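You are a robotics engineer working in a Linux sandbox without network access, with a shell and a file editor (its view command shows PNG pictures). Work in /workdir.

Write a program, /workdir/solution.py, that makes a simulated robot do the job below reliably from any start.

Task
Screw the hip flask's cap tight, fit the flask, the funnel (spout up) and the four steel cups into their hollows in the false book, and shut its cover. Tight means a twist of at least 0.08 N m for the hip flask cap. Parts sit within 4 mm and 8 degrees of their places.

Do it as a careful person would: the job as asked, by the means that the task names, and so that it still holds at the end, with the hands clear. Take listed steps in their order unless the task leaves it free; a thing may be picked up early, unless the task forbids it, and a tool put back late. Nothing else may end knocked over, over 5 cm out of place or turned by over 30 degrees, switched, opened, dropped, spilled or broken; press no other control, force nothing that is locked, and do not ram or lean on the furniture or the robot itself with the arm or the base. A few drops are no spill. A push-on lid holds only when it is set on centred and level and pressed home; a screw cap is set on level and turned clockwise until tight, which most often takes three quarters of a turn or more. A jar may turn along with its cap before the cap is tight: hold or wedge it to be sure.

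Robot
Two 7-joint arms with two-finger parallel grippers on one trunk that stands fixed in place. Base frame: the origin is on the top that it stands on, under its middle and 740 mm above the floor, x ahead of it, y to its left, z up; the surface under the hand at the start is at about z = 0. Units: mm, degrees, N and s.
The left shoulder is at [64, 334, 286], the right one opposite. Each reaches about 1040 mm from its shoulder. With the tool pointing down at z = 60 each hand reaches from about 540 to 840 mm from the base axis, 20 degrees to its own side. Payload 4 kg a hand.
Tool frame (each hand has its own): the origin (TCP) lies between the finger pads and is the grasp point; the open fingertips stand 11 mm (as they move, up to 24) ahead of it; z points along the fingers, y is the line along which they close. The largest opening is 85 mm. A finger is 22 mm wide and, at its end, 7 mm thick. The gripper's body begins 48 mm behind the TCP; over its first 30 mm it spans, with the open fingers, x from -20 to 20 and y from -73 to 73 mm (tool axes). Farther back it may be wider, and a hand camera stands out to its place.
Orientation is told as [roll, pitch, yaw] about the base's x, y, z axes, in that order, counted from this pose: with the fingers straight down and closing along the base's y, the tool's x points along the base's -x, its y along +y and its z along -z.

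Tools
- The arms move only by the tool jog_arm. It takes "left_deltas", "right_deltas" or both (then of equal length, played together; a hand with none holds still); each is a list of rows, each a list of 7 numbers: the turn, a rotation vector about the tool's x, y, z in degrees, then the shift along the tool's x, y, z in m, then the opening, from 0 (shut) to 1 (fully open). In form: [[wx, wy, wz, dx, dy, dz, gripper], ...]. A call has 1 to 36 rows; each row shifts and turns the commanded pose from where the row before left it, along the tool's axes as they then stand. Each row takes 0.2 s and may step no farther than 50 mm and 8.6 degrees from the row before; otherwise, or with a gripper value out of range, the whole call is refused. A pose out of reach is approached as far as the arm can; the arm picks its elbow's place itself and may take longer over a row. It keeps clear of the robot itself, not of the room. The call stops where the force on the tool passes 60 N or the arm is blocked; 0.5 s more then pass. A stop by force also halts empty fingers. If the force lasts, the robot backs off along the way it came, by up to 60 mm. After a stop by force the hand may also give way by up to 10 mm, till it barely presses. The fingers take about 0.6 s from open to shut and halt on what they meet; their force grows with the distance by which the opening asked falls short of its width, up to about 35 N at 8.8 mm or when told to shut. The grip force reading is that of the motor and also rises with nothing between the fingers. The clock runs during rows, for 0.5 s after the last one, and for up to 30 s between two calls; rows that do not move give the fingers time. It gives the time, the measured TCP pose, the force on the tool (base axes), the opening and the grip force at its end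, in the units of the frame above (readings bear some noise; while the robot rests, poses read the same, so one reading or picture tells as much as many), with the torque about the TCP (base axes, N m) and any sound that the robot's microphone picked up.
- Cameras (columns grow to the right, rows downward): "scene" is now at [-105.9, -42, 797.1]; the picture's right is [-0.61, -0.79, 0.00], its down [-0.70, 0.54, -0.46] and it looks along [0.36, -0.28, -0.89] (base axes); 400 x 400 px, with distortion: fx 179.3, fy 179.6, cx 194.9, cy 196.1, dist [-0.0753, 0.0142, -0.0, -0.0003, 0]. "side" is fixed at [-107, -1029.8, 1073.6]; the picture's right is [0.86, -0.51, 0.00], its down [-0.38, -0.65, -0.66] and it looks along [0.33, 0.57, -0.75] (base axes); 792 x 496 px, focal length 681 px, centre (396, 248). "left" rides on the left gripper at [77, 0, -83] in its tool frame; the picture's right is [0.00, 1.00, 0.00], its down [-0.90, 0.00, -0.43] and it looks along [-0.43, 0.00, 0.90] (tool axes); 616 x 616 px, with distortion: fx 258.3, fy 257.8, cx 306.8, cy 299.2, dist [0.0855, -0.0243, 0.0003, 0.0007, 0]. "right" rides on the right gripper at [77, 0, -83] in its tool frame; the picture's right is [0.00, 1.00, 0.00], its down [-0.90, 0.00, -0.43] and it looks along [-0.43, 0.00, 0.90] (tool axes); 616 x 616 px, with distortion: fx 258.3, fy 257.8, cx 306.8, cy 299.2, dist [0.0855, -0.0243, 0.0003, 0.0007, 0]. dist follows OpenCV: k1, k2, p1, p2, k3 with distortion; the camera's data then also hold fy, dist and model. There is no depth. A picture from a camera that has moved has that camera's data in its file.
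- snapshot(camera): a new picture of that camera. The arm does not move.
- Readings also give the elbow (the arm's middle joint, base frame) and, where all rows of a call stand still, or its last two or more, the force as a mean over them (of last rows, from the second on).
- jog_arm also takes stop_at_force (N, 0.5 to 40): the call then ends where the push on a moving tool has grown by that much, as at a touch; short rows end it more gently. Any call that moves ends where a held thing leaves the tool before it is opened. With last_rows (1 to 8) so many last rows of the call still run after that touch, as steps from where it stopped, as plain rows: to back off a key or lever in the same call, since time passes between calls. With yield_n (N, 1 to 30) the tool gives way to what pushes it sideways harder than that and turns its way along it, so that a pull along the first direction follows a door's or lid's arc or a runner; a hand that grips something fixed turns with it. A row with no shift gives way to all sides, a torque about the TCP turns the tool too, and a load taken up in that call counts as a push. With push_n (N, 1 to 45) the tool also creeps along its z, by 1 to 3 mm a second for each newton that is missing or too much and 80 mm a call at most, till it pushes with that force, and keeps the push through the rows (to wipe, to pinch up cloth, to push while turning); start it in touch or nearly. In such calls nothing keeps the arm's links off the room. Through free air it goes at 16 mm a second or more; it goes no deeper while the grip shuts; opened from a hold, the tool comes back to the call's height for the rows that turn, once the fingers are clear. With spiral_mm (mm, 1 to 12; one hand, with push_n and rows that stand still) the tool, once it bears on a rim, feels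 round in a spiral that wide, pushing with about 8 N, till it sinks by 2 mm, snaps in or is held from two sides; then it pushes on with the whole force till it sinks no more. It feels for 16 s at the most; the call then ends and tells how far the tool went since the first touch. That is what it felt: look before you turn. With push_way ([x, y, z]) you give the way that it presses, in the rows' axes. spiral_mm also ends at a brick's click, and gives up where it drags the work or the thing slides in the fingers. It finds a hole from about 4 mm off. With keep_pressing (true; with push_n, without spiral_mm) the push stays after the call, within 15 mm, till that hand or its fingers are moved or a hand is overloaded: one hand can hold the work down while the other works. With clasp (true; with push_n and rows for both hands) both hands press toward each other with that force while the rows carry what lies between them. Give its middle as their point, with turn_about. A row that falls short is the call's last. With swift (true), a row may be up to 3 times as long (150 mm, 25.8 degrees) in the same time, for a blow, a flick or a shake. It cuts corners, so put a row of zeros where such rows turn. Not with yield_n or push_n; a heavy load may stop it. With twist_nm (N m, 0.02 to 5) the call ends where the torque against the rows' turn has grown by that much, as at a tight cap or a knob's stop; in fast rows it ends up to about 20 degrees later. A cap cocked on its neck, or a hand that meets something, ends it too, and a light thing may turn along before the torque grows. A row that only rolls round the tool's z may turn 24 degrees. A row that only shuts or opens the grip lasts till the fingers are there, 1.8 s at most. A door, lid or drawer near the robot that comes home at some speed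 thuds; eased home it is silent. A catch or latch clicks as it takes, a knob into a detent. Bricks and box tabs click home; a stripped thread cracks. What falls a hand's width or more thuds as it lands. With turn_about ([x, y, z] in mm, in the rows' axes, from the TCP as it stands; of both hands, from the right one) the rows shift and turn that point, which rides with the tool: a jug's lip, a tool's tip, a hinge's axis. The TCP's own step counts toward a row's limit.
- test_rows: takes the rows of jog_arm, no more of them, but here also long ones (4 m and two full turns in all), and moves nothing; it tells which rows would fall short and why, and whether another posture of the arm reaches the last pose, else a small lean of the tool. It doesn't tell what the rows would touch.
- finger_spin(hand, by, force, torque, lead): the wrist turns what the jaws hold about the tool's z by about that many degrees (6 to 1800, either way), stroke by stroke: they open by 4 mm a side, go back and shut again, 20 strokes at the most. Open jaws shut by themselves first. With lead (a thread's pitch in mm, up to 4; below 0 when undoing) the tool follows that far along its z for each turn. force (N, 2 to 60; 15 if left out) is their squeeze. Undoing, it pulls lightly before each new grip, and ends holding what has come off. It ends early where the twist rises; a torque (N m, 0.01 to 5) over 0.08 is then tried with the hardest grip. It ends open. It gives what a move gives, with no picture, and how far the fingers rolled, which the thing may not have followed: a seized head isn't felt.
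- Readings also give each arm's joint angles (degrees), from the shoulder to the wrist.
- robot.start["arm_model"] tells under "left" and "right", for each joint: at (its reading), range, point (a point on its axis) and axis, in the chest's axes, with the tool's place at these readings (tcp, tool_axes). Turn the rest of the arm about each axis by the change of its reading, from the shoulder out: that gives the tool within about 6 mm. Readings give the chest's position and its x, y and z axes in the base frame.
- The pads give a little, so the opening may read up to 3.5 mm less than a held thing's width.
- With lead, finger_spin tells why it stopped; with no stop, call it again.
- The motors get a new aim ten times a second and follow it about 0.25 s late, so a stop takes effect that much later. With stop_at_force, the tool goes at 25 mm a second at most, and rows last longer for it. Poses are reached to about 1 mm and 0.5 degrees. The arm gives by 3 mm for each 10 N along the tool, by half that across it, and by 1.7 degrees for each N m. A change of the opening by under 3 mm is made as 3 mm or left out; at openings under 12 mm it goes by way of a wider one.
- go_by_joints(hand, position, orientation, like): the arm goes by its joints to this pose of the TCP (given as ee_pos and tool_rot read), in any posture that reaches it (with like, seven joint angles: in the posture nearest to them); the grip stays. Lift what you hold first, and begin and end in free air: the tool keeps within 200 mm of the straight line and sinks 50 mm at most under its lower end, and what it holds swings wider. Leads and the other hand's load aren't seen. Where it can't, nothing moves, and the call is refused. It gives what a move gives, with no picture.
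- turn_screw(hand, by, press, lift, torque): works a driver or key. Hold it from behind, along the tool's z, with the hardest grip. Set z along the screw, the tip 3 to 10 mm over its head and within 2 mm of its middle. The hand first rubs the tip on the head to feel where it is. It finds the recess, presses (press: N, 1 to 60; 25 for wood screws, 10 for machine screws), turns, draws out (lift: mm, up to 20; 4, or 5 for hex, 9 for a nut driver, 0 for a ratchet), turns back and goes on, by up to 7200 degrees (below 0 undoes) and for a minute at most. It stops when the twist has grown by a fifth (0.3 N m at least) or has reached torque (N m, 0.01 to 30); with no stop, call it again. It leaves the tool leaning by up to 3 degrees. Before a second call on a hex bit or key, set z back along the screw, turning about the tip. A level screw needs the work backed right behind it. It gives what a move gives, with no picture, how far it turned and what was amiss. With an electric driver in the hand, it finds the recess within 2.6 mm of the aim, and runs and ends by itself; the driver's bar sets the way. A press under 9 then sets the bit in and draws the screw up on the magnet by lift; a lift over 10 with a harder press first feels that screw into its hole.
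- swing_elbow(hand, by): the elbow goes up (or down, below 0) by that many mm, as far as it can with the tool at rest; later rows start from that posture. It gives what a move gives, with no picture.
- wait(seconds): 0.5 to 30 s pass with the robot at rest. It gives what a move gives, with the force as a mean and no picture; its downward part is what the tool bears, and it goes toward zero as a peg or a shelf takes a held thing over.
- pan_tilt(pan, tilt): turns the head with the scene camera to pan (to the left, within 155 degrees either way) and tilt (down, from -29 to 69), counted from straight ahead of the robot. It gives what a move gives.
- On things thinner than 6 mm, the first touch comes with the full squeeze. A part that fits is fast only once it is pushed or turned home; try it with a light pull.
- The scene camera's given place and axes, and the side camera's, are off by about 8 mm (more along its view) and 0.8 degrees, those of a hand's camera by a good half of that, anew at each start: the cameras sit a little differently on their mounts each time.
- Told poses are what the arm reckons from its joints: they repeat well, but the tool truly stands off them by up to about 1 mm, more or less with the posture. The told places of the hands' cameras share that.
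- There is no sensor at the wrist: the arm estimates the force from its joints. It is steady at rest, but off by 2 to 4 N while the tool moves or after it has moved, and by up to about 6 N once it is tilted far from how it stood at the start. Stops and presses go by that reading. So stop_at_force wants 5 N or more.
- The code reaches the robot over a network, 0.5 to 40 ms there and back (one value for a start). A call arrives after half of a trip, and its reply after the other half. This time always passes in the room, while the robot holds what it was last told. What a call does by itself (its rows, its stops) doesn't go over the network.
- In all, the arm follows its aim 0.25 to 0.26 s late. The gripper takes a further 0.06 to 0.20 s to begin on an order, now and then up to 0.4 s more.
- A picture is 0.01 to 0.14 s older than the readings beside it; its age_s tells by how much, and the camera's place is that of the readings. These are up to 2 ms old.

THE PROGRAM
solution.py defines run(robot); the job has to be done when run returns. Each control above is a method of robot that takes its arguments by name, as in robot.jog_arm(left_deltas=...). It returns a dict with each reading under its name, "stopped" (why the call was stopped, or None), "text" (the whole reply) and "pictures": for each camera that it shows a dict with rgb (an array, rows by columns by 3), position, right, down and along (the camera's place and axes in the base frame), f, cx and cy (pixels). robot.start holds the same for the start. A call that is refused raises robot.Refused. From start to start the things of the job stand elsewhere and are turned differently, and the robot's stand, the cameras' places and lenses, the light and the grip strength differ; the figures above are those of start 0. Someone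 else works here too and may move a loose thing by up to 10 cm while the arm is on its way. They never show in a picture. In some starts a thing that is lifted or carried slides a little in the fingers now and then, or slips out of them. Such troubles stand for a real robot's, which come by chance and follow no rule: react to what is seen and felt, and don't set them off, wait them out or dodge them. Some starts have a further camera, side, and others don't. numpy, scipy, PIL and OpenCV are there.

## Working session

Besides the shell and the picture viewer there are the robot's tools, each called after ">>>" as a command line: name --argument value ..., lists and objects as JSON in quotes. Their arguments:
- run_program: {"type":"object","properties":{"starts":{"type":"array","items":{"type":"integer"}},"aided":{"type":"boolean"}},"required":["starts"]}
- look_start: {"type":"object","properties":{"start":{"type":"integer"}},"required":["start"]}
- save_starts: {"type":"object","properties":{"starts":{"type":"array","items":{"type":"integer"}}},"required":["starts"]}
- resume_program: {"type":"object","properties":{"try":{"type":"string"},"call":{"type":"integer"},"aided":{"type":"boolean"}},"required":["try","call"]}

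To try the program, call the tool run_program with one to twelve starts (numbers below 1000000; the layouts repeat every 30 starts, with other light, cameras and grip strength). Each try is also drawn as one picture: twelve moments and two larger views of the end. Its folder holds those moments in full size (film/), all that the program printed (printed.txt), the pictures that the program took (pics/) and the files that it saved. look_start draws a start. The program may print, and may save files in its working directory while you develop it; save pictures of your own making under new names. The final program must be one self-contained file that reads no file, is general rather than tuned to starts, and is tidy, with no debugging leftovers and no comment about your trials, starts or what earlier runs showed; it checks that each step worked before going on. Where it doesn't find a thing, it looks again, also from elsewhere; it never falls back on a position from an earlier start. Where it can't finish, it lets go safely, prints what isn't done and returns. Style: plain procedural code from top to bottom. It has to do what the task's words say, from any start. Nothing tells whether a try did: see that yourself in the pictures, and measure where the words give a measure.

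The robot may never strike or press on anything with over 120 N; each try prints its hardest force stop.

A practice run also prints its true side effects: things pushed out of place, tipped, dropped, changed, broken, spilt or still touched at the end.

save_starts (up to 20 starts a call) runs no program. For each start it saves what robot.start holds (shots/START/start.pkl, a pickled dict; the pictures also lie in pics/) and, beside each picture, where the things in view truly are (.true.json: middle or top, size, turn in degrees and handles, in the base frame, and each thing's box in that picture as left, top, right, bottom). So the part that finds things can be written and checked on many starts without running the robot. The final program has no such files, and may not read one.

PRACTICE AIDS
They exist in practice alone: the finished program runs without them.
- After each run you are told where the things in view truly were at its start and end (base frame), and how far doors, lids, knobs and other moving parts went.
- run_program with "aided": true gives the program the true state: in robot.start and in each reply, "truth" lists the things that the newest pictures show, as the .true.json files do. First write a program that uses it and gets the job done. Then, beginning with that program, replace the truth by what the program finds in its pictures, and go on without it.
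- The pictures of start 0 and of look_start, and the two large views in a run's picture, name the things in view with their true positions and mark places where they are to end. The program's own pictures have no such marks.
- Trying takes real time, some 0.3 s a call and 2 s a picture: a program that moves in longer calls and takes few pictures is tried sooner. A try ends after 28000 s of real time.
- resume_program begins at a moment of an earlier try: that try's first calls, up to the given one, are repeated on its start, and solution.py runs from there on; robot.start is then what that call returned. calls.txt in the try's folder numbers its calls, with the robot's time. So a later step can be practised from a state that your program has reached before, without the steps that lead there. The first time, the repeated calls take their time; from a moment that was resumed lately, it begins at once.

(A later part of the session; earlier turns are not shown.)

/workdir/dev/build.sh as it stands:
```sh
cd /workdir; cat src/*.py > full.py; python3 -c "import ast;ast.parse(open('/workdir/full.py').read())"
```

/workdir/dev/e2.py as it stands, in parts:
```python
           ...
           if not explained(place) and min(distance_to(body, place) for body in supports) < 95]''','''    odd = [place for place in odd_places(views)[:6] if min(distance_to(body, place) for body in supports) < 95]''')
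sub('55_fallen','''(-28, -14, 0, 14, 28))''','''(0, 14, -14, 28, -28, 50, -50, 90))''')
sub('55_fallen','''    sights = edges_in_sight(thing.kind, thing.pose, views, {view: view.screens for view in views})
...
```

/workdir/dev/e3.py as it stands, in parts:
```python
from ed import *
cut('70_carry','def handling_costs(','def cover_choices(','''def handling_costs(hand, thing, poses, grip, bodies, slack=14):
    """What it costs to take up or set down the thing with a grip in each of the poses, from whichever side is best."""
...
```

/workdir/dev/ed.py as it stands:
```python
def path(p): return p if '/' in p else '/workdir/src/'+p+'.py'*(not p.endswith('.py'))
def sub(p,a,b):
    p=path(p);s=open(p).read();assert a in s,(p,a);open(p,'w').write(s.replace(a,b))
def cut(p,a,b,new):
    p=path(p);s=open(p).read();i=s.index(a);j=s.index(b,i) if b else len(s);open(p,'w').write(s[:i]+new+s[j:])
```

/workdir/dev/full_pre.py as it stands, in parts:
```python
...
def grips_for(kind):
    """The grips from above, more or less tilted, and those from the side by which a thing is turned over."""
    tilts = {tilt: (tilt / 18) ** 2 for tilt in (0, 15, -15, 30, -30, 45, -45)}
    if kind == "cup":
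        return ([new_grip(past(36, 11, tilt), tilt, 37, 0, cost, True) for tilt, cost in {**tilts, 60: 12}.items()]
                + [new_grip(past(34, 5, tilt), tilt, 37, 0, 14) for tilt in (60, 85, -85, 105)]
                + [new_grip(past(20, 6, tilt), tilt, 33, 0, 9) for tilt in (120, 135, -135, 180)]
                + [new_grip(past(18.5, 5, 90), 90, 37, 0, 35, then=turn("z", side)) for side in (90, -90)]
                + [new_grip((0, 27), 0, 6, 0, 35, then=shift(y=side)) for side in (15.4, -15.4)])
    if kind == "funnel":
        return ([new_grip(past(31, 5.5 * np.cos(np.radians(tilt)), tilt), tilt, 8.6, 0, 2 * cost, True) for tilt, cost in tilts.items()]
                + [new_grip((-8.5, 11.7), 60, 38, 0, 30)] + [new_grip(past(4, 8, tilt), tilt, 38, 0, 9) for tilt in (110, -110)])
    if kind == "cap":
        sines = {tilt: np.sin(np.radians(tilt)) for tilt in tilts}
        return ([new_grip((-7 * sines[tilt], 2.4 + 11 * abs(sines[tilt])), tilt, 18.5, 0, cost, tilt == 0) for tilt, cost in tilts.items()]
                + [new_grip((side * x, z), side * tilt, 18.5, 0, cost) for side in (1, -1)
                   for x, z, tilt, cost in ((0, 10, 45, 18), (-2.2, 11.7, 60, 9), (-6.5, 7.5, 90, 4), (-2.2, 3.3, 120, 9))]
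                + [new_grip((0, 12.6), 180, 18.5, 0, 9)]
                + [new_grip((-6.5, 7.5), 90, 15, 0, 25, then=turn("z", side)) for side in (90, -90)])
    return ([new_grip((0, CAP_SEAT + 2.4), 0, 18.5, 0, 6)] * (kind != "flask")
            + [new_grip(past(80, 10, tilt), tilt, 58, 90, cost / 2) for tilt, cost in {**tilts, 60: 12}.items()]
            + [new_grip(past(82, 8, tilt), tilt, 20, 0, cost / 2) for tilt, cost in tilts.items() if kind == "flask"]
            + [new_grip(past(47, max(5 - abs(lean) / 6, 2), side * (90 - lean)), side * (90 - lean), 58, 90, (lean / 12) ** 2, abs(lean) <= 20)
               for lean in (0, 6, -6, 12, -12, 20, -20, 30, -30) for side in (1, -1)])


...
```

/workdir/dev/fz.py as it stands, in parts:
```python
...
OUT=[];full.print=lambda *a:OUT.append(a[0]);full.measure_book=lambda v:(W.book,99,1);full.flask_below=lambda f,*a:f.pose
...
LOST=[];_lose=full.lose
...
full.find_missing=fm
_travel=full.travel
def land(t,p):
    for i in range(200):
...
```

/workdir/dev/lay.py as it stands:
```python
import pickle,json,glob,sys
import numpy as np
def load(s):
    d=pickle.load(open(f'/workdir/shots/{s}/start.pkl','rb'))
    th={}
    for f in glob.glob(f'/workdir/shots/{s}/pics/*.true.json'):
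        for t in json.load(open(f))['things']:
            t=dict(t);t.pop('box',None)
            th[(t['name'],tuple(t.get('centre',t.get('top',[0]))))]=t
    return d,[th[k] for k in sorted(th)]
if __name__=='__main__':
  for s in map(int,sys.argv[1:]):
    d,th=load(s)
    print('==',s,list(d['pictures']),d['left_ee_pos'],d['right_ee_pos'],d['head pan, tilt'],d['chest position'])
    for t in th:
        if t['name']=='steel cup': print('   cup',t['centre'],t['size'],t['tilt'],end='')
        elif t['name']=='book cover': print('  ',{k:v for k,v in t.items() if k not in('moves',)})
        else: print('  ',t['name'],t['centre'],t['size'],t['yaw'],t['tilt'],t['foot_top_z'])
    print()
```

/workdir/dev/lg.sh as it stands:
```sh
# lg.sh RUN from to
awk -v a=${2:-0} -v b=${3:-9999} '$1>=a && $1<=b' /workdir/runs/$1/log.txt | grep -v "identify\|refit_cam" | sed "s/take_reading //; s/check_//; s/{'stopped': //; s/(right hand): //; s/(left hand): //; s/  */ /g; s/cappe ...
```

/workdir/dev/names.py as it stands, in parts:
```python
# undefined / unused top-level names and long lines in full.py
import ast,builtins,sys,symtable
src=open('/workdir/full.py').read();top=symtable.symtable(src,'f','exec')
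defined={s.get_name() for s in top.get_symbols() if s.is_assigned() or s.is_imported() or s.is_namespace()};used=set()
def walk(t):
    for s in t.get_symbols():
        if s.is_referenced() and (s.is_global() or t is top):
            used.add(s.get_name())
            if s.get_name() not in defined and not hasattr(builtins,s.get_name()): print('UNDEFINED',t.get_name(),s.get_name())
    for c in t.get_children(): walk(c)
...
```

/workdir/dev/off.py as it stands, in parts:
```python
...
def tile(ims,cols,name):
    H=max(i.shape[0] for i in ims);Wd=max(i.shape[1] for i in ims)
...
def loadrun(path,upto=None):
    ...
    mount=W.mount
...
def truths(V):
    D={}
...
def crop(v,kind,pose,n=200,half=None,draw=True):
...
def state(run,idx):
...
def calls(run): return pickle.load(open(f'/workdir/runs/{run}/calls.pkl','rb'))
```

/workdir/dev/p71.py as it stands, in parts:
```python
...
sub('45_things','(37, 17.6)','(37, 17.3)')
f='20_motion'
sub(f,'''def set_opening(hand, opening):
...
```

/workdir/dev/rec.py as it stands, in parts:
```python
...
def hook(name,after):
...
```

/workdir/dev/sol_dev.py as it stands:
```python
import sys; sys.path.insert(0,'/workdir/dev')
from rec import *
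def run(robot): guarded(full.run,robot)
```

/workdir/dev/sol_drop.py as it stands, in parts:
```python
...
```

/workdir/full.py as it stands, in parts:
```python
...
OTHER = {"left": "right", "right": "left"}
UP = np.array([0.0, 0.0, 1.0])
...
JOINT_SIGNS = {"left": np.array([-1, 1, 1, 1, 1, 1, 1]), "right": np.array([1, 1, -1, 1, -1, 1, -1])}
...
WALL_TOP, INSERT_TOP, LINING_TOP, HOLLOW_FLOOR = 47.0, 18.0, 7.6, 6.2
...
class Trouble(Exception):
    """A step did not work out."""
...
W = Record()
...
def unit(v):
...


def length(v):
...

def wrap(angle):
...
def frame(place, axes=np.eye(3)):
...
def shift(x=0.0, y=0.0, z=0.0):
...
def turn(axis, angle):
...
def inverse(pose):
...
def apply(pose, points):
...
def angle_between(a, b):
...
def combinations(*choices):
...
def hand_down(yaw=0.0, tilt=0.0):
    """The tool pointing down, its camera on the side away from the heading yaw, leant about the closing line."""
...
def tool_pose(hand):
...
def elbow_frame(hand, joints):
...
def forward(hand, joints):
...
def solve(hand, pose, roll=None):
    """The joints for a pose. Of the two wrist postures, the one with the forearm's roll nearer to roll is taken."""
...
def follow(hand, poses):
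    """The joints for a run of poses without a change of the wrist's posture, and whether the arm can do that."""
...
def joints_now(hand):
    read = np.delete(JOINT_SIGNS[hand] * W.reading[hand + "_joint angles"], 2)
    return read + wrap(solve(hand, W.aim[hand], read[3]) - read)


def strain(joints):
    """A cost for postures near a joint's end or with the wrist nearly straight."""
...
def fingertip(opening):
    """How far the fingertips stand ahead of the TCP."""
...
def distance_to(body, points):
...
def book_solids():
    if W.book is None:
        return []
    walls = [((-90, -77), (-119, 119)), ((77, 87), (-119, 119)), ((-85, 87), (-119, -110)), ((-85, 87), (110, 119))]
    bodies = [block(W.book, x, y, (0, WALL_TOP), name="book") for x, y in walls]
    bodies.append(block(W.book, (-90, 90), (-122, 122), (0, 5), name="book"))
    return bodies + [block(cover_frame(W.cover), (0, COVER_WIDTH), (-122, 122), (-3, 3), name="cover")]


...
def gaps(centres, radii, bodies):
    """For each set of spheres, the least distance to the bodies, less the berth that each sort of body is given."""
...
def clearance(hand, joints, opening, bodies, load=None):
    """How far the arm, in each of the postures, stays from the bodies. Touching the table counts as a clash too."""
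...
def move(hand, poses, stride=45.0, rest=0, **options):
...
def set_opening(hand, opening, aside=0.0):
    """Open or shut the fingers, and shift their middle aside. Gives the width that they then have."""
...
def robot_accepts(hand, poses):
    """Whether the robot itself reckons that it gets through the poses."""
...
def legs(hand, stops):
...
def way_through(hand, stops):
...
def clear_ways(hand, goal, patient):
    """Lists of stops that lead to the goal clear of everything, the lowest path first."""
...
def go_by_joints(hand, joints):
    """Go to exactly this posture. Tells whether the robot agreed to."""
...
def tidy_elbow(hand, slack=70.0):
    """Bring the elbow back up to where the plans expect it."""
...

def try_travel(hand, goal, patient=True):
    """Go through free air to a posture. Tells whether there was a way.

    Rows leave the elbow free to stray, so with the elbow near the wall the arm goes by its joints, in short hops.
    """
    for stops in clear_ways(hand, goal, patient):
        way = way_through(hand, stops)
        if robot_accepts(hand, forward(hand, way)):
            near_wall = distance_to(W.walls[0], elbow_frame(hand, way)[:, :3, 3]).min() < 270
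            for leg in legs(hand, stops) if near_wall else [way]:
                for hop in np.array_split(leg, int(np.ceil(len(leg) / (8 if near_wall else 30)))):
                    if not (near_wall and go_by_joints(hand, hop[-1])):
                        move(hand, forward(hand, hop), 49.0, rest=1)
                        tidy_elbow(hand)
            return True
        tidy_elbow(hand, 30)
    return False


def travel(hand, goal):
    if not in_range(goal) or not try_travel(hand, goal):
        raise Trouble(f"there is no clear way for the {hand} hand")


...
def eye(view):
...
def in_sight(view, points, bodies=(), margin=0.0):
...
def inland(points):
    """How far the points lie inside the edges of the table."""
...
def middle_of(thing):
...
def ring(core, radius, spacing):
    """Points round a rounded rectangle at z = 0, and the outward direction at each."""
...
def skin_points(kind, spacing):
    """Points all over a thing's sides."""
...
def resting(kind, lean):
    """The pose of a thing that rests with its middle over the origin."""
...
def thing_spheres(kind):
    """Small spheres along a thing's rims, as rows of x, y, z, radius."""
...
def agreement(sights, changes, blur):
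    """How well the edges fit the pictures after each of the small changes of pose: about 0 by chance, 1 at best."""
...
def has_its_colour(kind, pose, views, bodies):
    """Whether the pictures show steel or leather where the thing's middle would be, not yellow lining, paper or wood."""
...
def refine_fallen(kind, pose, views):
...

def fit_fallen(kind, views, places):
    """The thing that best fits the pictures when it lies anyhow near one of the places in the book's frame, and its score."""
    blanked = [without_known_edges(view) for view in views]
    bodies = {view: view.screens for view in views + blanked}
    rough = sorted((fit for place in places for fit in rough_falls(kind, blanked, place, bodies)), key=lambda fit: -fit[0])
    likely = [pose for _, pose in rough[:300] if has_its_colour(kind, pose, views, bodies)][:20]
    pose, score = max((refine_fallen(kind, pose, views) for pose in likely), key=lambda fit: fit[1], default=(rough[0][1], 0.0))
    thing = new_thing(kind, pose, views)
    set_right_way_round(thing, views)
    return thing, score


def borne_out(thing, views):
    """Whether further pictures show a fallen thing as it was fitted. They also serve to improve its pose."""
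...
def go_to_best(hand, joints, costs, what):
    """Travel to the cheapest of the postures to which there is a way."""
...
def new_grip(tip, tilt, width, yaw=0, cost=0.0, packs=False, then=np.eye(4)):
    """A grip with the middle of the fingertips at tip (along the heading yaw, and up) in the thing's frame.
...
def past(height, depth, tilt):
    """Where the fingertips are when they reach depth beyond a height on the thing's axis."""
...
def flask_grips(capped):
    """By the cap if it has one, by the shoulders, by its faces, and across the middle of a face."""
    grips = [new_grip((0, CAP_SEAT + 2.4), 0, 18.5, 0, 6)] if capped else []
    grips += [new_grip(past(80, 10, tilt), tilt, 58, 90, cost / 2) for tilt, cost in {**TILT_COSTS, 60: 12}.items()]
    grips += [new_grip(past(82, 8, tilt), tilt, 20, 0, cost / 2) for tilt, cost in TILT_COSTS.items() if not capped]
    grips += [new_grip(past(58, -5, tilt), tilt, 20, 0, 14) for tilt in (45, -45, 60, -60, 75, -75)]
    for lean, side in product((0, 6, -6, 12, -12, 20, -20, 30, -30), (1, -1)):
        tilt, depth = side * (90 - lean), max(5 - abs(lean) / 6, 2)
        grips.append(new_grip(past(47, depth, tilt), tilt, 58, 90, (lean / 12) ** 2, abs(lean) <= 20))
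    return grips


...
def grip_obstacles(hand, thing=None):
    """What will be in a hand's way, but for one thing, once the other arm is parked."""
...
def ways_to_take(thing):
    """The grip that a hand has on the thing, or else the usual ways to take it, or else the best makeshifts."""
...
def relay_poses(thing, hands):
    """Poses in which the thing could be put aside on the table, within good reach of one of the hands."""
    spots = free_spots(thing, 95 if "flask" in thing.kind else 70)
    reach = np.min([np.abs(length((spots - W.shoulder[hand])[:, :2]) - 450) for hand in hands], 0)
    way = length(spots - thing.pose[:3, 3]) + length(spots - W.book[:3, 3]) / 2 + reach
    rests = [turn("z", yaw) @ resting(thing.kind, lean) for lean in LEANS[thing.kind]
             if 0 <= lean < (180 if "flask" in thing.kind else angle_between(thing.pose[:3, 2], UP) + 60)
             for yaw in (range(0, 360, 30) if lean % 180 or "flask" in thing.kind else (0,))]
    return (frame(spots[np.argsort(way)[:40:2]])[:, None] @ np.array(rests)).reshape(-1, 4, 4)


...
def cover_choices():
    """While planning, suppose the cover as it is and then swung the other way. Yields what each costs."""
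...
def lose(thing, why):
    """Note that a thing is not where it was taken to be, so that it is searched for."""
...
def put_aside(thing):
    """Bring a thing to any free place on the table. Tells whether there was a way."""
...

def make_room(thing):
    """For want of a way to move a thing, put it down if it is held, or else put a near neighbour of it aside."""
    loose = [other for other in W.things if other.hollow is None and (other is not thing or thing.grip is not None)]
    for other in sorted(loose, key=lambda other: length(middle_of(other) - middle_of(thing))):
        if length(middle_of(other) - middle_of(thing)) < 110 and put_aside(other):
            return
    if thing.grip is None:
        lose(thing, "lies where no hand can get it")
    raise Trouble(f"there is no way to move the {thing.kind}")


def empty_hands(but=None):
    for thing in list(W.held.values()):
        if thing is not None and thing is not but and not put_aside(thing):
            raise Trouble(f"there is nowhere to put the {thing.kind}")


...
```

```bash
cd /workdir/dev && cp sol_dev.py ../solution.py; sh lg.sh 039_start139 185 292 170| grep -v "swing_elbow\|go_by_joints"; python - <<'E'
from off import *
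for n,name,o,h in calls('039_start139'):
    if 244<o['time']<276: print(n,name,o['time'],o['right_ee_pos'],np.int32(o['right_tool_rot']),np.int32(o['right_joint angles']),np.int32(o['right_elbow']))
E
echo; sh lg.sh 039_start151 650 900 | grep -v "swing_elbow\|go_by_joints"
```

```text
209.9 find_things missing [] pics 27 (23s)
209.9 PLAN funnel [167 79 20] right tilt 70 w38 cost 59 cover 150 final False to [ 739 -352 0] (3s)
221.8 resting funnel [0.48, 0.51] err[ 0.5 -1. 0.5] tilt 116/117 
226.2 take right funnel tilt 70 w 37.3
227.9 held 0.55 w37.3 [ 1.1 -0. 1.2 -2.8] err[ 0.2 0. -0.8] tilt 119/117 pic28 
243.5 held 0.55 w37.3 [ 0.4 0.4 1.5 -0.3] err[ 1.3 -0.4 -0.3] tilt 4/4 pic29 
246.0 held 0.58 w37.3 [ 0.7 0.6 1.2 -1.1] err[ 0.8 0.4 -0.4] tilt 1/0 pic30 
248.4 right [736.1, -368.9, 22.4] 'row 8 FORCE'} 
252.0 resting funnel [0.61, 0.61] err[ 0.9 -0.2 0. ] tilt 0/0 
252.0 set_down right [ 739 -352 0] (34s)
252.0 PLAN funnel [ 740 -352 0] right tilt 0 w8.6 cost 9 cover 150 final True to [ 403 -313 6] 
253.6 detour NOWAY [ -33.3 -269.9 25.7 64.1 97.7 -120.6] [ -1.9 62. 37.8 0. 80.1 118.1] (4s)
262.0 back_off (6s)
262.0 PLAN funnel [ 740 -352 0] right tilt 0 w8.6 cost 9 cover 150 final True to [ 403 -313 6] 
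264.1 detour NOWAY [ -38.2 -261.1 0. 65.8 109.1 -107. ] [-1.9 62. 37.8 0. 80.1 88.1] (4s)
270.6 right [702.9, -497.6, 68.0] {'right hand out of reach, approached as far as the arm can': 'row 1 (row 1: joint 4 at its end (1 is at the shoulder); short by 6.0 mm 
270.6 back_off TROUBLE the right hand did not get there: right hand out of reach, approached as far as the arm can: row 1 (row 1: joint 4 at its end (1 is at the shoulder
272.8 right [699.1, -504.5, 71.6] {'right hand out of reach, approached as far as the arm can': 'row 2 (row 2: joint 4 at its end (1 is at the shoulder); short by 6.0 mm 
272.8 back_off TROUBLE the right hand did not get there: right hand out of reach, approached as far as the arm can: row 2 (row 2: joint 4 at its end (1 is at the shoulder
272.8 back_off 
272.8 PLAN funnel [ 740 -352 0] right tilt 0 w8.6 cost 9 cover 150 final True to [ 403 -313 6] 
274.5 detour NOWAY [ -39. -261.2 -0. 65.9 109.5 -107.1] [-1.9 62. 37.8 0. 80.1 43.1] (4s)
274.5 PLAN flask [ 152 -366 0] right tilt -60 w20 cost 22 cover 150 final True to [ 678 -493 28] 
280.7 detour NOWAY [ -39. -261.2 -0. 65.9 109.5 -107.1] [-81.4 48.2 117.2 12.7 74.3 3.7] (5s)
280.7 back_off 
280.7 PLAN flask [ 152 -366 0] right tilt -30 w58 cost 37 cover 150 final False to [246 3 0] (5s)
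291.5 detour NOWAY [ -39. -261.2 -0. 65.9 109.5 -107.1] [-10.9 17.9 131. -3.1 61. -3.2] (6s)
291.5 back_off 
291.5 PLAN flask [ 152 -366 0] right tilt -60 w20 cost 37 cover 150 final True to [ 678 -493 28] (5s)
124 jog_arm 246.0 [735.5, -369.2, 37.8] [   0   70 -104] [140 -88 145  39 -32  80 119] [ 395 -584  298]
126 jog_arm 248.4 [736.1, -368.9, 22.4] [   0   70 -104] [141 -91 145  35 -30  82 118] [ 399 -580  278]
127 jog_arm 249.6 [736.0, -368.8, 22.2] [   0   70 -104] [141 -91 145  35 -30  82 118] [ 399 -580  278]
128 jog_arm 250.7 [730.9, -387.5, 28.4] [   0   70 -104] [140 -91 144  33 -29  84 118] [ 394 -587  276]
129 jog_arm 252.0 [719.0, -433.1, 44.4] [   0   70 -104] [137 -92 143  27 -27  91 116] [ 383 -599  272]
131 jog_arm 253.6 [719.2, -433.3, 45.0] [   0   71 -104] [137 -92 143  27 -27  91 116] [ 382 -600  268]
132 jog_arm 259.3 [719.2, -433.3, 44.9] [   0   71 -104] [137 -92 143  27 -27  91 116] [ 382 -600  268]
133 jog_arm 260.7 [714.7, -451.8, 51.4] [   0   71 -104] [137 -93 142  23 -27  95 114] [ 380 -602  264]
134 jog_arm 262.0 [702.5, -496.8, 67.5] [   0   71 -104] [139 -99 141   2 -26 109 109] [ 387 -587  223]
135 jog_arm 264.1 [702.6, -496.3, 67.5] [   0   71 -104] [139 -99 141   2 -26 109 109] [ 387 -587  223]
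136 jog_arm 269.9 [702.4, -496.3, 67.9] [   0   70 -104] [139 -98 141   2 -26 109 109] [ 387 -588  224]
137 jog_arm 270.6 [702.9, -497.6, 68.0] [   0   70 -104] [139 -99 141   1 -26 109 109] [ 387 -588  222]
138 jog_arm 271.9 [702.9, -497.6, 68.0] [   0   70 -104] [139 -99 141   1 -26 109 109] [ 387 -588  222]
139 jog_arm 272.8 [699.1, -504.5, 71.6] [   0   70 -104] [139 -98 141   1 -26 110 108] [ 384 -591  223]
140 jog_arm 274.5 [699.2, -504.4, 71.5] [   0   70 -104] [139 -98 141   1 -26 110 108] [ 384 -591  223]

670.8 find_things missing ['cap'] pics 92 (17s)
685.7 fit_fallen cap 0.48 [51 25 15] err[-0.7 0.5 0.2] tilt 7/90 pics 95 (16s)
713.2 borne_out cap True err[-0.1 1.2 0.8] tilt 7/90 
760.6 resting cap [0.5, 0.45] err[-0.2 1. 0.8] tilt 7/90 
768.8 back_off 
787.8 find_things missing ['cap'] pics 104 (2s)
800.0 fit_fallen cap 0.48 [50 28 16] err[0.4 2. 1.8] tilt 27/90 pics 107 (16s)
826.0 borne_out cap True err[0.6 2.2 2.5] tilt 27/90 
847.8 resting cap [0.36, 0.42] err[0.6 2.2 2.5] tilt 27/90 
858.6 back_off 
880.9 find_things missing ['cap'] pics 115 (18s)
895.6 fit_fallen cap 0.49 [51 26 16] err[0. 1.1 1.4] tilt 22/90 pics 118 (17s)
```

```bash
cd /workdir/dev && python - <<'E'
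from off import *
for n,name,o,h in calls('039_start139'):
    if 150<o['time']<244 and (name!='jog_arm' or abs(np.array(o['right_joint angles'])-last).max()>12): print(n,name,o['time'],np.int32(o['right_ee_pos']),np.int32(o['right_joint angles']))
    last=o['right_joint angles']
out=[]
for p in sorted(glob.glob('/workdir/runs/03[4578]_*/calls.pkl')):
    C=pickle.load(open(p,'rb'));out.append(tuple(int(max(abs(o[h+'_joint angles'][2]) for _,_,o,_ in C)) for h in OTHER))
print(out)
E
```

```text
70 jog_arm 151.3 [ 718 -381  101] [-30  69 -24  44 -19  77   7]
71 jog_arm 155.3 [ 719 -431   44] [-42  93 -50  28 -14  86 111]
72 swing_elbow 157.6 [ 719 -431   44] [-36  88 -12  29 -51  92 120]
82 jog_arm 170.0 [327 -79 317] [-23  18 -26 119 -55  73  67]
83 jog_arm 174.9 [188  66  79] [ 24  49 -24 109 -38  45 -41]
84 swing_elbow 176.3 [188  66  79] [ 36  46  -6 110 -50  54 -30]
94 jog_arm 188.3 [251   0 230] [ 52  15  -9 103   2  61  -2]
97 jog_arm 190.4 [ 181 -120  230] [ 52  -3  -6 124   0  58 -44]
100 jog_arm 195.8 [251   0 230] [ 44  16 -19 103   5  61 129]
103 jog_arm 206.5 [199 -15 114] [ 52  23 -17 120  11  37 122]
106 jog_arm 209.9 [271  65 111] [ 46  27  -7 117 -28  24  73]
110 jog_arm 221.8 [232  39  74] [ 44  47  13 107 -55  68 -21]
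119 jog_arm 233.5 [ 241 -372  200] [ 59 -20  55 137  20  56  59]
120 swing_elbow 235.5 [ 241 -372  200] [ 59 -20  55 137  20  56  59]
121 jog_arm 240.6 [ 736 -368   73] [135 -98 100  36  13  81 100]
122 swing_elbow 243.5 [ 724 -350   66] [138 -92 128  36 -16  83 110]
[(55, 49), (3, 106), (3, 112), (6, 82), (3, 60), (6, 68), (3, 173), (3, 108), (3, 63), (3, 108), (5, 74), (7, 75), (4, 151), (14, 152), (5, 149), (4, 109), (2, 69), (5, 59), (2, 65), (4, 67), (27, 71), (6, 109), (8, 72), (4, 80), (6, 122), (5, 62), (54, 64), (78, 55), (2, 168), (7, 74), (0, 68), (3, 175), (5, 108), (5, 71), (5, 154), (35, 86), (5, 140), (2, 160), (3, 161), (4, 69), (5, 162), (5, 59), (6, 167), (7, 163), (5, 72), (5, 161), (4, 89), (3, 107)]
```

```bash
cd /workdir/dev && python - <<'E'
from ed import *
sub('10_geom','''    read = np.delete(JOINT_SIGNS[hand] * W.reading[hand + "_joint angles"], 2)
    return read + wrap(solve(hand, W.aim[hand], read[3]) - read)
''','''    """The arm's present posture, as it would be with the elbow straight up."""
    read = np.delete(JOINT_SIGNS[hand] * W.reading[hand + "_joint angles"], 2)
    joints = solve(hand, W.aim[hand], read[3])
    return np.where(np.abs(joints - read) > 240, read + wrap(joints - read), joints)
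''')
cut('20_motion','def try_travel(','def travel(','''def elbow_may_stray(hand, way):
    """Whether rows will do for a way. They leave the elbow free, which is no good near the wall or right over the shoulder."""
    base_turns = way[np.abs(way[:, 1]) < 25, 0]
    if len(base_turns) and np.ptp(base_turns) / 2 + abs(W.reading[hand + "_joint angles"][2]) > 35:
        return False
    return distance_to(W.walls[0], elbow_frame(hand, way)[:, :3, 3]).min() > 270


def try_travel(hand, goal, patient=True):
    """Go through free air to a posture, by rows or else by the joints in short hops. Tells whether there was a way."""
    for stops in clear_ways(hand, goal, patient):
        way = way_through(hand, stops)
        if robot_accepts(hand, forward(hand, way)):
            by_rows = elbow_may_stray(hand, way)
            for leg in [way] if by_rows else legs(hand, stops):
                for hop in np.array_split(leg, int(np.ceil(len(leg) / (30 if by_rows else 8)))):
                    if by_rows or not go_by_joints(hand, hop[-1]):
                        move(hand, forward(hand, hop), 49.0, rest=1)
                        tidy_elbow(hand)
            return True
        tidy_elbow(hand, 30)
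    return False


''')
E
sh build.sh; python names.py; cat > t26.py <<'E'
from off import *
V=loadrun('039_start151',100);state('039_start151',97)
U=V[92:97];t=[t for t in truths(U) if t['name']=='hip flask cap'][0];print(t)
pose=frame(t['centre'])@shift(z=-7.5)
tile([crop(v,'cap',pose,240,28,False) for v in U],5,'a')
E
python t26.py
```

```text
unused [] lines 2428 long 0
{'name': 'hip flask cap', 'centre': [319.0, -242.0, 15.0], 'size': [19.0, 19.0, 15.0], 'yaw': 34.0, 'tilt': 90, 'foot_top_z': [2.0, 28.0]}
```

View /workdir/v/a.png

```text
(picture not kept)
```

```bash
cd /workdir/dev && python - <<'E'
from ed import *
sub('55_fallen','''def fit_fallen(kind, views, places):''','''def knurl_shows(pose, views):
    """How well the grooves along the cap's side fit the pictures. They tell its attitude better than its outline does."""
    points = apply(pose, np.vstack([ring((0, 0), 9.2, 2.5)[0] + z * UP for z in (4, 7.5, 11)]))
    outward = unit(np.cross(pose[:3, 2], np.cross(points - pose[:3, 3], pose[:3, 2])))
    facing = [(np.sum(outward * unit(eye(view) - points), 1) > 0.45) & in_sight(view, points, view.screens) for view in views]
    return agreement([(view, points[shows], pose[:3, 2]) for view, shows in zip(views, facing)], np.eye(4)[None], 0.8)[0]


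def fit_fallen(kind, views, places):''')
sub('55_fallen','''    likely = [pose for _, pose in rough[:300] if has_its_colour(kind, pose, views, bodies)][:20]
    pose, score = max((refine_fallen(kind, pose, views) for pose in likely), key=lambda fit: fit[1], default=(rough[0][1], 0.0))
''','''    likely = [pose for _, pose in rough[:300] if has_its_colour(kind, pose, views, bodies)][:60 if kind == "cap" else 20]
    fits = [refine_fallen(kind, pose, views) for pose in likely] or [(rough[0][1], 0.0)]
    pose, score = max(fits, key=lambda fit: fit[1] + (kind == "cap" and knurl_shows(fit[0], views) / 2))
''')
E
sh build.sh; cat > t27.py <<'E'
from off import *
places=list(product((-38,42),(-76,0,76),(25,)))
for run,ns in eval(sys.argv[1]):
    V=loadrun(run,max(ns)+2)
    for n in ns:
        state(run,n-1);U=V[n-3:n];x=[t for t in truths(V[n-3:n+2]) if t['name']=='hip flask cap'][0];t0=time.time()
        t,s=fit_fallen('cap',U,places);print(run,n,round(s,2),round(knurl_shows(t.pose,U),2),middle_of(t)-x['centre'],int(angle_between(t.pose[:3,2],UP)),x['tilt'],end=' | ')
        ok=borne_out(t,V[n:n+2]);print(ok,int(angle_between(t.pose[:3,2],UP)),round(knurl_shows(t.pose,V[n:n+2]),2),round(time.time()-t0),flush=True)
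E
grep -h fit_fallen ../runs/039_start14[46]/log.txt ../runs/037_start138/log.txt | cut -c1-100; export OMP_NUM_THREADS=1; (python t27.py "[('039_start151',(95,107,118))]" >/tmp/a & python t27.py "[('037_start138',(39,49,59))]" > /tmp/b; wait); cat /tmp/a /tmp/b
```

```text
371.0 fit_fallen cap 0.67 [ 47 -27  13] err[ 0.4  0.2 -0.7] tilt 5/0 pics 62 (22s)
444.7 fit_fallen cap 0.72 [66  0 24] err[ 0.6 -1.1 -1.2] tilt 4/0 pics 66 (17s)
284.2 fit_fallen cap 0.54 [-11 -71  13] err[ 1.7  0.5 -0.5] tilt 9/180 pics 39 (23s)
349.2 fit_fallen cap 0.52 [-11 -71  14] err[1.4 0.6 0.5] tilt 177/180 pics 49 (33s)
413.2 fit_fallen cap 0.53 [-11 -71  14] err[1.5 0.8 0.4] tilt 177/180 pics 59 (26s)
728.6 fit_fallen cap 0.56 [-13 -70  14] err[0.8 3.2 0.1] tilt 22/180 pics 102 (20s)
788.9 fit_fallen cap 0.59 [-13 -71  16] err[0.3 2.3 2.7] tilt 26/180 pics 111 (18s)
847.1 fit_fallen cap 0.57 [-13 -71  16] err[-0.   2.2  3. ] tilt 28/180 pics 120 (20s)
039_start151 95 0.45 0.19 [-0.   0.7 -0.4] 91 90 | True 89 0.24 19
039_start151 107 0.52 -0.01 [1.  2.5 1.8] 27 90 | True 27 -0.19 19
039_start151 118 0.46 0.23 [-1.3  0.6  3.2] 69 90 | True 71 0.27 18
037_start138 39 0.44 0.03 [1.6 1.  4.2] 52 180 | True 51 -0.01 21
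037_start138 49 0.43 -0.0 [ 0.8 -0.1  4.7] 50 180 | False 48 0.07 20
037_start138 59 0.43 -0.0 [1.3 0.1 4.7] 50 180 | False 47 0.08 19
```

```bash
cd /workdir/dev && python - <<'E'
from ed import *
sub('55_fallen','''    pose, score = max(fits, key=lambda fit: fit[1] + (kind == "cap" and knurl_shows(fit[0], views) / 2))
''','''    if kind == "cap":
        fits = [(pose, score + np.clip(knurl_shows(pose, views) - 0.04, 0, 0.16)) for pose, score in fits]
    pose, score = max(fits, key=lambda fit: fit[1])
''')
E
sh build.sh; export OMP_NUM_THREADS=1; (python t27.py "[('039_start151',(95,107,118)),('039_start144',(62,)),('039_start146',(66,))]" >/tmp/a & python t27.py "[('037_start138',(39,49,59,102,111)),('037_start136',(66,69))]" > /tmp/b; wait); cat /tmp/a /tmp/b
```

```text
039_start151 95 0.61 0.19 [-0.   0.7 -0.4] 91 90 | True 89 0.24 19
039_start151 107 0.52 -0.01 [1.  2.5 1.8] 27 90 | True 27 -0.19 18
039_start151 118 0.62 0.23 [-1.3  0.6  3.2] 69 90 | True 71 0.27 19
039_start144 62 0.67 -0.26 [ 0.4  0.2 -0.7] 4 0 | True 1 0.07 19
039_start146 66 0.73 0.05 [ 0.6 -1.1 -1.2] 3 0 | True 1 -0.0 19
037_start138 39 0.54 -0.26 [ 1.7  0.5 -0.5] 9 180 | True 8 -0.3 21
037_start138 49 0.52 -0.35 [1.4 0.6 0.5] 176 180 | True 174 -0.3 20
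037_start138 59 0.53 -0.34 [1.5 0.8 0.4] 176 180 | True 174 -0.3 20
037_start138 102 0.56 -0.26 [0.8 3.2 0.1] 21 180 | True 158 -0.17 19
037_start138 111 0.61 -0.13 [ 1.2 58.3 13.1] 61 180 | False 61 -0.23 19
037_start136 66 0.47 0.18 [-182.4  107.4   18.5] 38 90 | False 37 0.0 19
037_start136 69 0.72 -0.03 [-194.5  136.    16.7] 63 90 | False 62 0.0 14
```

```bash
cd /workdir/dev; export OMP_NUM_THREADS=1 OPENBLAS_NUM_THREADS=1; (python fz.py 20 110 2 > /tmp/fa 2>&1 & python fz.py 21 110 2 > /tmp/fb 2>&1; wait); rm -f log.txt
```

```text
Still running in the background as job /tmp/bash_jobs.1000/f876fd3b2c91 (pid 19228).
```

```bash
sleep 500; sort -n /tmp/fa /tmp/fb | grep -v "ok [0-9]" ; cat /tmp/fa /tmp/fb | wc -l
```

```text
22 264s cpu33 takes8 FAIL ['capped flask 0@[ 442 -187]b[-109 -158]', 'capped flask 90@[ 673 -377]b[-214  121]', 'capped flask -90@[ 575 -373]b[-131   68]'] {'the capped flask lies where no hand can get it.': 6}
24 354s cpu56 takes12 FAIL ['cup 82.5@book[ 0 91]', 'cup 180.0@[267  -8]b[-387  149]'] {'the cup lies where no hand can get it.': 6}
32 506s cpu69 takes17 ok ['cap 180@[ 305 -394]b[ 205 -112]', 'cup 0.0@book[-42  51]', 'cup 0.0@book[ 3 67]'] {'there is no place where both hands reach the flask.': 2}
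39 146s cpu102 takes5 FAIL ['capped flask 0@[ 617 -539]b[297 167]', 'capped flask -90@[ 647 -578]b[342 188]'] {'the capped flask lies where no hand can get it.': 6}
47 213s cpu159 takes7 FAIL ['capped flask -90@[ 618 -476]b[  4 316]', 'capped flask -90@[ 697 -323]b[-164  281]'] {'the capped flask lies where no hand can get it.': 6}
56 340s cpu63 takes14 FAIL ['cap 90@[ 506 -620]b[-203  205]', 'capped flask 90@[ 459 -627]b[-161  228]', 'cup 180.0@book[-59  88]'] {'the cup lies where no hand can get it.': 6}
62 488s cpu61 takes14 ok ['cup 82.5@[113 104]b[-293   77]', 'cup 180.0@[ 581 -199]b[245 222]'] {'there is no place where both hands reach the flask.': 2}
67 124s cpu143 takes5 FAIL ['cap 180@[ 529 -157]b[-93 307]', 'flask -90@[ 596 -600]b[107 -92]'] {'the flask lies where no hand can get it.': 6}
92 506s cpu64 takes15 ok ['capped flask 0@[ 374 -404]b[259 -68]', 'capped flask 90@[ 375 -444]b[289 -94]', 'capped flask 0@[ 623 -322]b[364 171]'] {'there is no place where both hands reach the flask.': 2}
94 404s cpu40 takes16 ok ['flask -90@[ 461 -693]b[   5 -322]', 'cup 0.0@book[ 45 -61]', 'cup 0.0@book[12 47]'] {'there is no place where both hands reach the flask.': 2}
72
```

```bash
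cd /workdir/dev && pkill -f fz.py; sort -n /tmp/fa /tmp/fb | grep FAIL | tail -n +7; cat >> fz.py <<'E'
    if sys.argv[4:] and not ok:
        W.things+=LOST;t=W.things[-1];print('wall',distance_to(W.walls[0],middle_of(t)),'cover',W.cover,W.calibrated)
        for _ in cover_choices(): print([(round(c),h,g.tilt,g.width,g.slack) for c,h,g,*_ in ways_to_take(t)][:8])
E
export OMP_NUM_THREADS=1 OPENBLAS_NUM_THREADS=1; (for s in 24 39 2; do python fz.py $s $((s+1)) 1 v > /tmp/f$s 2>&1; done & for s in 22 47 67; do python fz.py $s $((s+1)) 1 v > /tmp/f$s 2>&1; done; wait); for s in 22 24 39 47 67; do echo == $s; tail -3 /tmp/f$s | cut -c1-250; done; grep -n "meeting\|take" /tmp/f2 | head -12 | cut -c1-150
```

```text
104 134s cpu38 takes4 FAIL ['capped flask 90@book[ 3 78]'] {'the capped flask lies where no hand can get it.': 6}
== 22
wall 265.12293286611657 cover 150.0 {'right'}
[]
[]
== 24
wall 395.0124885292517 cover 91.0 {'right'}
[]
[]
== 39
wall 392.44307891197826 cover 150.0 {'right'}
[(40, 'right', 75, 20, 8), (46, 'right', 75, 20, 8), (46, 'right', 75, 20, 8)]
[(40, 'right', 75, 20, 8), (46, 'right', 75, 20, 8), (46, 'right', 75, 20, 8)]
== 47
wall 142.04382154706332 cover 150.0 {'right'}
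[(41, 'right', 75, 20, 8), (46, 'right', 75, 20, 8), (47, 'right', 75, 20, 8)]
[(41, 'right', 75, 20, 8), (46, 'right', 75, 20, 8), (47, 'right', 75, 20, 8)]
== 67
wall 462.3278416639013 cover 150.0 {'right'}
[]
[]
1:2 547s cpu70 takes17 ok ['capped flask 90@[ 562 -352]b[346 105]', 'cup 180.0@[ 348 -239]b[119  22]', 'cup 180.0@[ 476 -280]b[235  90]'] {'there is n
2:24.4 take right cap tilt 0 w 18.5 MB 89
4:49.7 take right capped flask tilt 0 w 18.5
6:49.7 meeting TROUBLE there is no place where both hands reach the flask []
9:50.4 meeting TROUBLE there is no place where both hands reach the flask []
13:71.0 take right capped flask tilt 0 w 18.5
14:72.7 meeting [ 479 -432   35] tilt -75 w20 (9s)
15:91.7 take left capped flask tilt -75 w 20
16:112.8 take_reading right [ 479.8 -432.2  155.1] {'stopped': 'torque asked for'} 
17:114.6 take right capped flask tilt 0 w 18.5
25:140.1 take right capped flask tilt -90 w 58
28:160.9 take right capped flask tilt 78 w 58
```

```bash
cd /workdir/dev && python - <<'E'
from ed import *
sub('70_carry','''    grips += [new_grip(past(58, -5, tilt), tilt, 20, 0, 14) for tilt in (45, -45, 60, -60, 75, -75)]
''','''    grips += [new_grip(past(55, -5, tilt), tilt, 20, 0, 14) for tilt in (45, -45, 65, -65, 90, -90, 115, -115)]
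''')
sub('70_carry','''    rests = [turn("z", yaw) @ resting(thing.kind, lean) for lean in LEANS[thing.kind]
             if 0 <= lean < (180 if "flask" in thing.kind else angle_between(thing.pose[:3, 2], UP) + 60)
''','''    if "flask" in thing.kind:
        leans = [lean for lean in LEANS[thing.kind] if lean >= 0 or abs(thing.pose[2, 0]) > 0.5]
    else:
        leans = [lean for lean in LEANS[thing.kind] if lean < angle_between(thing.pose[:3, 2], UP) + 60]
    rests = [turn("z", yaw) @ resting(thing.kind, lean) for lean in leans
''')
cut('70_carry','def make_room(thing):','def empty_hands(','''def drag_clear(thing):
    """Draw a thing a little way toward open space with the shut fingertips on its top, if a hand gets there."""
    skin, spheres = apply(thing.pose, skin_points(thing.kind, 2.0)), thing_spheres(thing.kind)
    top, drags = skin[skin[:, 2] > skin[:, 2].max() - 2].mean(0), frame(28 * turn("z", np.arange(0, 360, 15))[:, :3, 0])
    for hand in sorted(OTHER, key=change_cost):
        bodies = grip_obstacles(hand, thing)
        room = gaps(apply(drags @ thing.pose, spheres[:, :3]), spheres[:, 3], [body for body in bodies if body.name != "insert"])
        drag = drags[np.argmax(room)]
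        yaw, tilt, aside = combinations(np.arange(0, 360, 15), (0, 15, -15), (0, 7, -7))
        tools = frame(top) @ hand_down(yaw, tilt) @ shift(aside, 0, -fingertip(0))
        paths = np.stack([shift(z=LIFT) @ tools, tools, drag @ tools, shift(z=LIFT) @ drag @ tools], 1)
        joints, able = follow(hand, paths)
        room = clearance(hand, joints.reshape(-1, 6), 0, bodies).reshape(-1, 4).min(1)
        costs = np.where(able & (room > 0.5), np.abs(tilt) + np.abs(aside) + 12 / room + 2 * strain(joints).max(1), np.inf)
        if np.isfinite(costs).any():
            use(hand)
            set_opening(hand, 0)
            path = paths[go_to_best(hand, joints[:, 0], costs, f"over the {thing.kind}")]
            jog(hand, [shift(z=-4) @ path[1]], 4, stop_at_force=6)
            jog(hand, [drag @ W.aim[hand]], 3, push_n=5)
            W.aim[hand] = tool_pose(hand)
            return move(hand, path[3:], 12)


def make_room(thing):
    """For want of a way to move a thing, put it down if it is held, or put a near neighbour of it aside, or drag it clear."""
    loose = [other for other in W.things if other.hollow is None and (other is not thing or thing.grip is not None)]
    for other in sorted(loose, key=lambda other: length(middle_of(other) - middle_of(thing))):
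        if length(middle_of(other) - middle_of(thing)) < 110 and put_aside(other):
            return
    if thing.grip is None:
        drag_clear(thing)
        lose(thing, "lay where no hand could grip it")
    raise Trouble(f"there is no way to move the {thing.kind}")


''')
sub('10_geom','''(-122, 122), (0, 5), name="book"))''','''(-122, 122), (0, 5), name="book"))''')
E
grep -n '"book"' ../src/*.py
```

```text
../src/10_geom.py:206:    bodies = [block(W.book, x, y, (0, WALL_TOP), name="book") for x, y in walls]
../src/10_geom.py:207:    bodies.append(block(W.book, (-90, 90), (-122, 122), (0, 5), name="book"))
../src/40_book.py:69:    keep = in_sight(view, apply(book, points), [body for body in view.screens + view.things if body.name != "book"], 1.5)
../src/75_cover.py:35:        bodies = [body for body in grip_obstacles(hand) if body.name not in ("book", "cover")]
../src/75_cover.py:61:        shows = in_sight(view, border, [body for body in view.screens if body.name not in ("book", "cover")])
```

```bash
cd /workdir/dev && python - <<'E'
from ed import *
sub('70_carry','''    skin, spheres = apply(thing.pose, skin_points(thing.kind, 2.0)), thing_spheres(thing.kind)
    top, drags = skin[skin[:, 2] > skin[:, 2].max() - 2].mean(0), frame(28 * turn("z", np.arange(0, 360, 15))[:, :3, 0])
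''','''    skin, drags = apply(thing.pose, skin_points(thing.kind, 2.0)), frame(28 * turn("z", np.arange(0, 360, 15))[:, :3, 0])
    top, dragged = skin[skin[:, 2] > skin[:, 2].max() - 2].mean(0), apply(drags, skin * (1, 1, 0) + WALL_TOP * UP)
''')
sub('70_carry','''        room = gaps(apply(drags @ thing.pose, spheres[:, :3]), spheres[:, 3], [body for body in bodies if body.name != "insert"])
        drag = drags[np.argmax(room)]
''','''        drag = drags[np.argmax(np.minimum(gaps(dragged, 0, bodies), inland(dragged).min(1)))]
''')
E
sh build.sh; python names.py; python - <<'E'
s=open('/workdir/dev/fz.py').read()
s=s.replace("_travel=full.travel\n","""_travel=full.travel;_jog=full.jog;_drag=full.drag_clear;DR=[]
def drag(t): DR.append(t);_drag(t);DR.clear()
def jog(h,p,*a,**k):
    if DR and 'push_n' in k: DR[0].pose=frame(p[0][:3,3]-W.aim[h][:3,3])@DR[0].pose;OUT.append('dragged')
    return _jog(h,p,*a,**k)
full.jog,full.drag_clear=jog,drag
""");open('/workdir/dev/fz.py','w').write(s)
E
export OMP_NUM_THREADS=1 OPENBLAS_NUM_THREADS=1; (for s in 24 39 56 104; do python fz.py $s $((s+1)) 1 v > /tmp/f$s 2>&1; done & for s in 22 47 67; do python fz.py $s $((s+1)) 1 v > /tmp/f$s 2>&1; done; wait); for s in 22 24 39 47 56 67 104; do head -1 /tmp/f$s | cut -c1-330; done
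```

```text
unused [] lines 2466 long 0
22 264s cpu39 takes8 FAIL ['capped flask 0@[ 442 -187]b[-109 -158]', 'capped flask 90@[ 673 -377]b[-214  121]', 'capped flask -90@[ 575 -373]b[-131   68]'] {'the capped flask lay where no hand could grip it.': 6}
24 474s cpu53 takes16 ok ['cup 82.5@book[ 0 91]', 'cup 180.0@[267  -8]b[-387  149]', 'cup 180.0@[ 484 -551]b[190  65]'] {'dragged': 1, 'the cup lay where no hand could grip it.': 1}
39 339s cpu36 takes13 ok 3 
47 515s cpu93 takes17 ok 3 
56 438s cpu52 takes16 ok ['cap 90@[ 506 -620]b[-203  205]', 'capped flask 90@[ 459 -627]b[-161  228]', 'cup 180.0@book[-59  88]'] {'dragged': 1, 'the cup lay where no hand could grip it.': 1}
67 507s cpu160 takes19 ok ['cap 180@[ 529 -157]b[-93 307]', 'flask -90@[ 596 -600]b[107 -92]', 'cap 180@[404 -58]b[-242  363]'] {'dragged': 1, 'the flask lay where no hand could grip it.': 1}
104 439s cpu51 takes14 ok ['capped flask 90@book[ 3 78]', 'cup 180.0@[392 137]b[ 48 141]', 'cup 82.5@book[ 53 -62]'] {'dragged': 1, 'the capped flask lay where no hand could grip it.': 1}
```

```bash
cd /workdir/dev; cat >> rec.py <<'E'
hook('drag_clear',lambda r,t:f"{t.kind} {np.int32(apply(inverse(W.book),middle_of(t)))}")
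E
cp sol_drop.py ../solution.py
```

```text
(no output)
```

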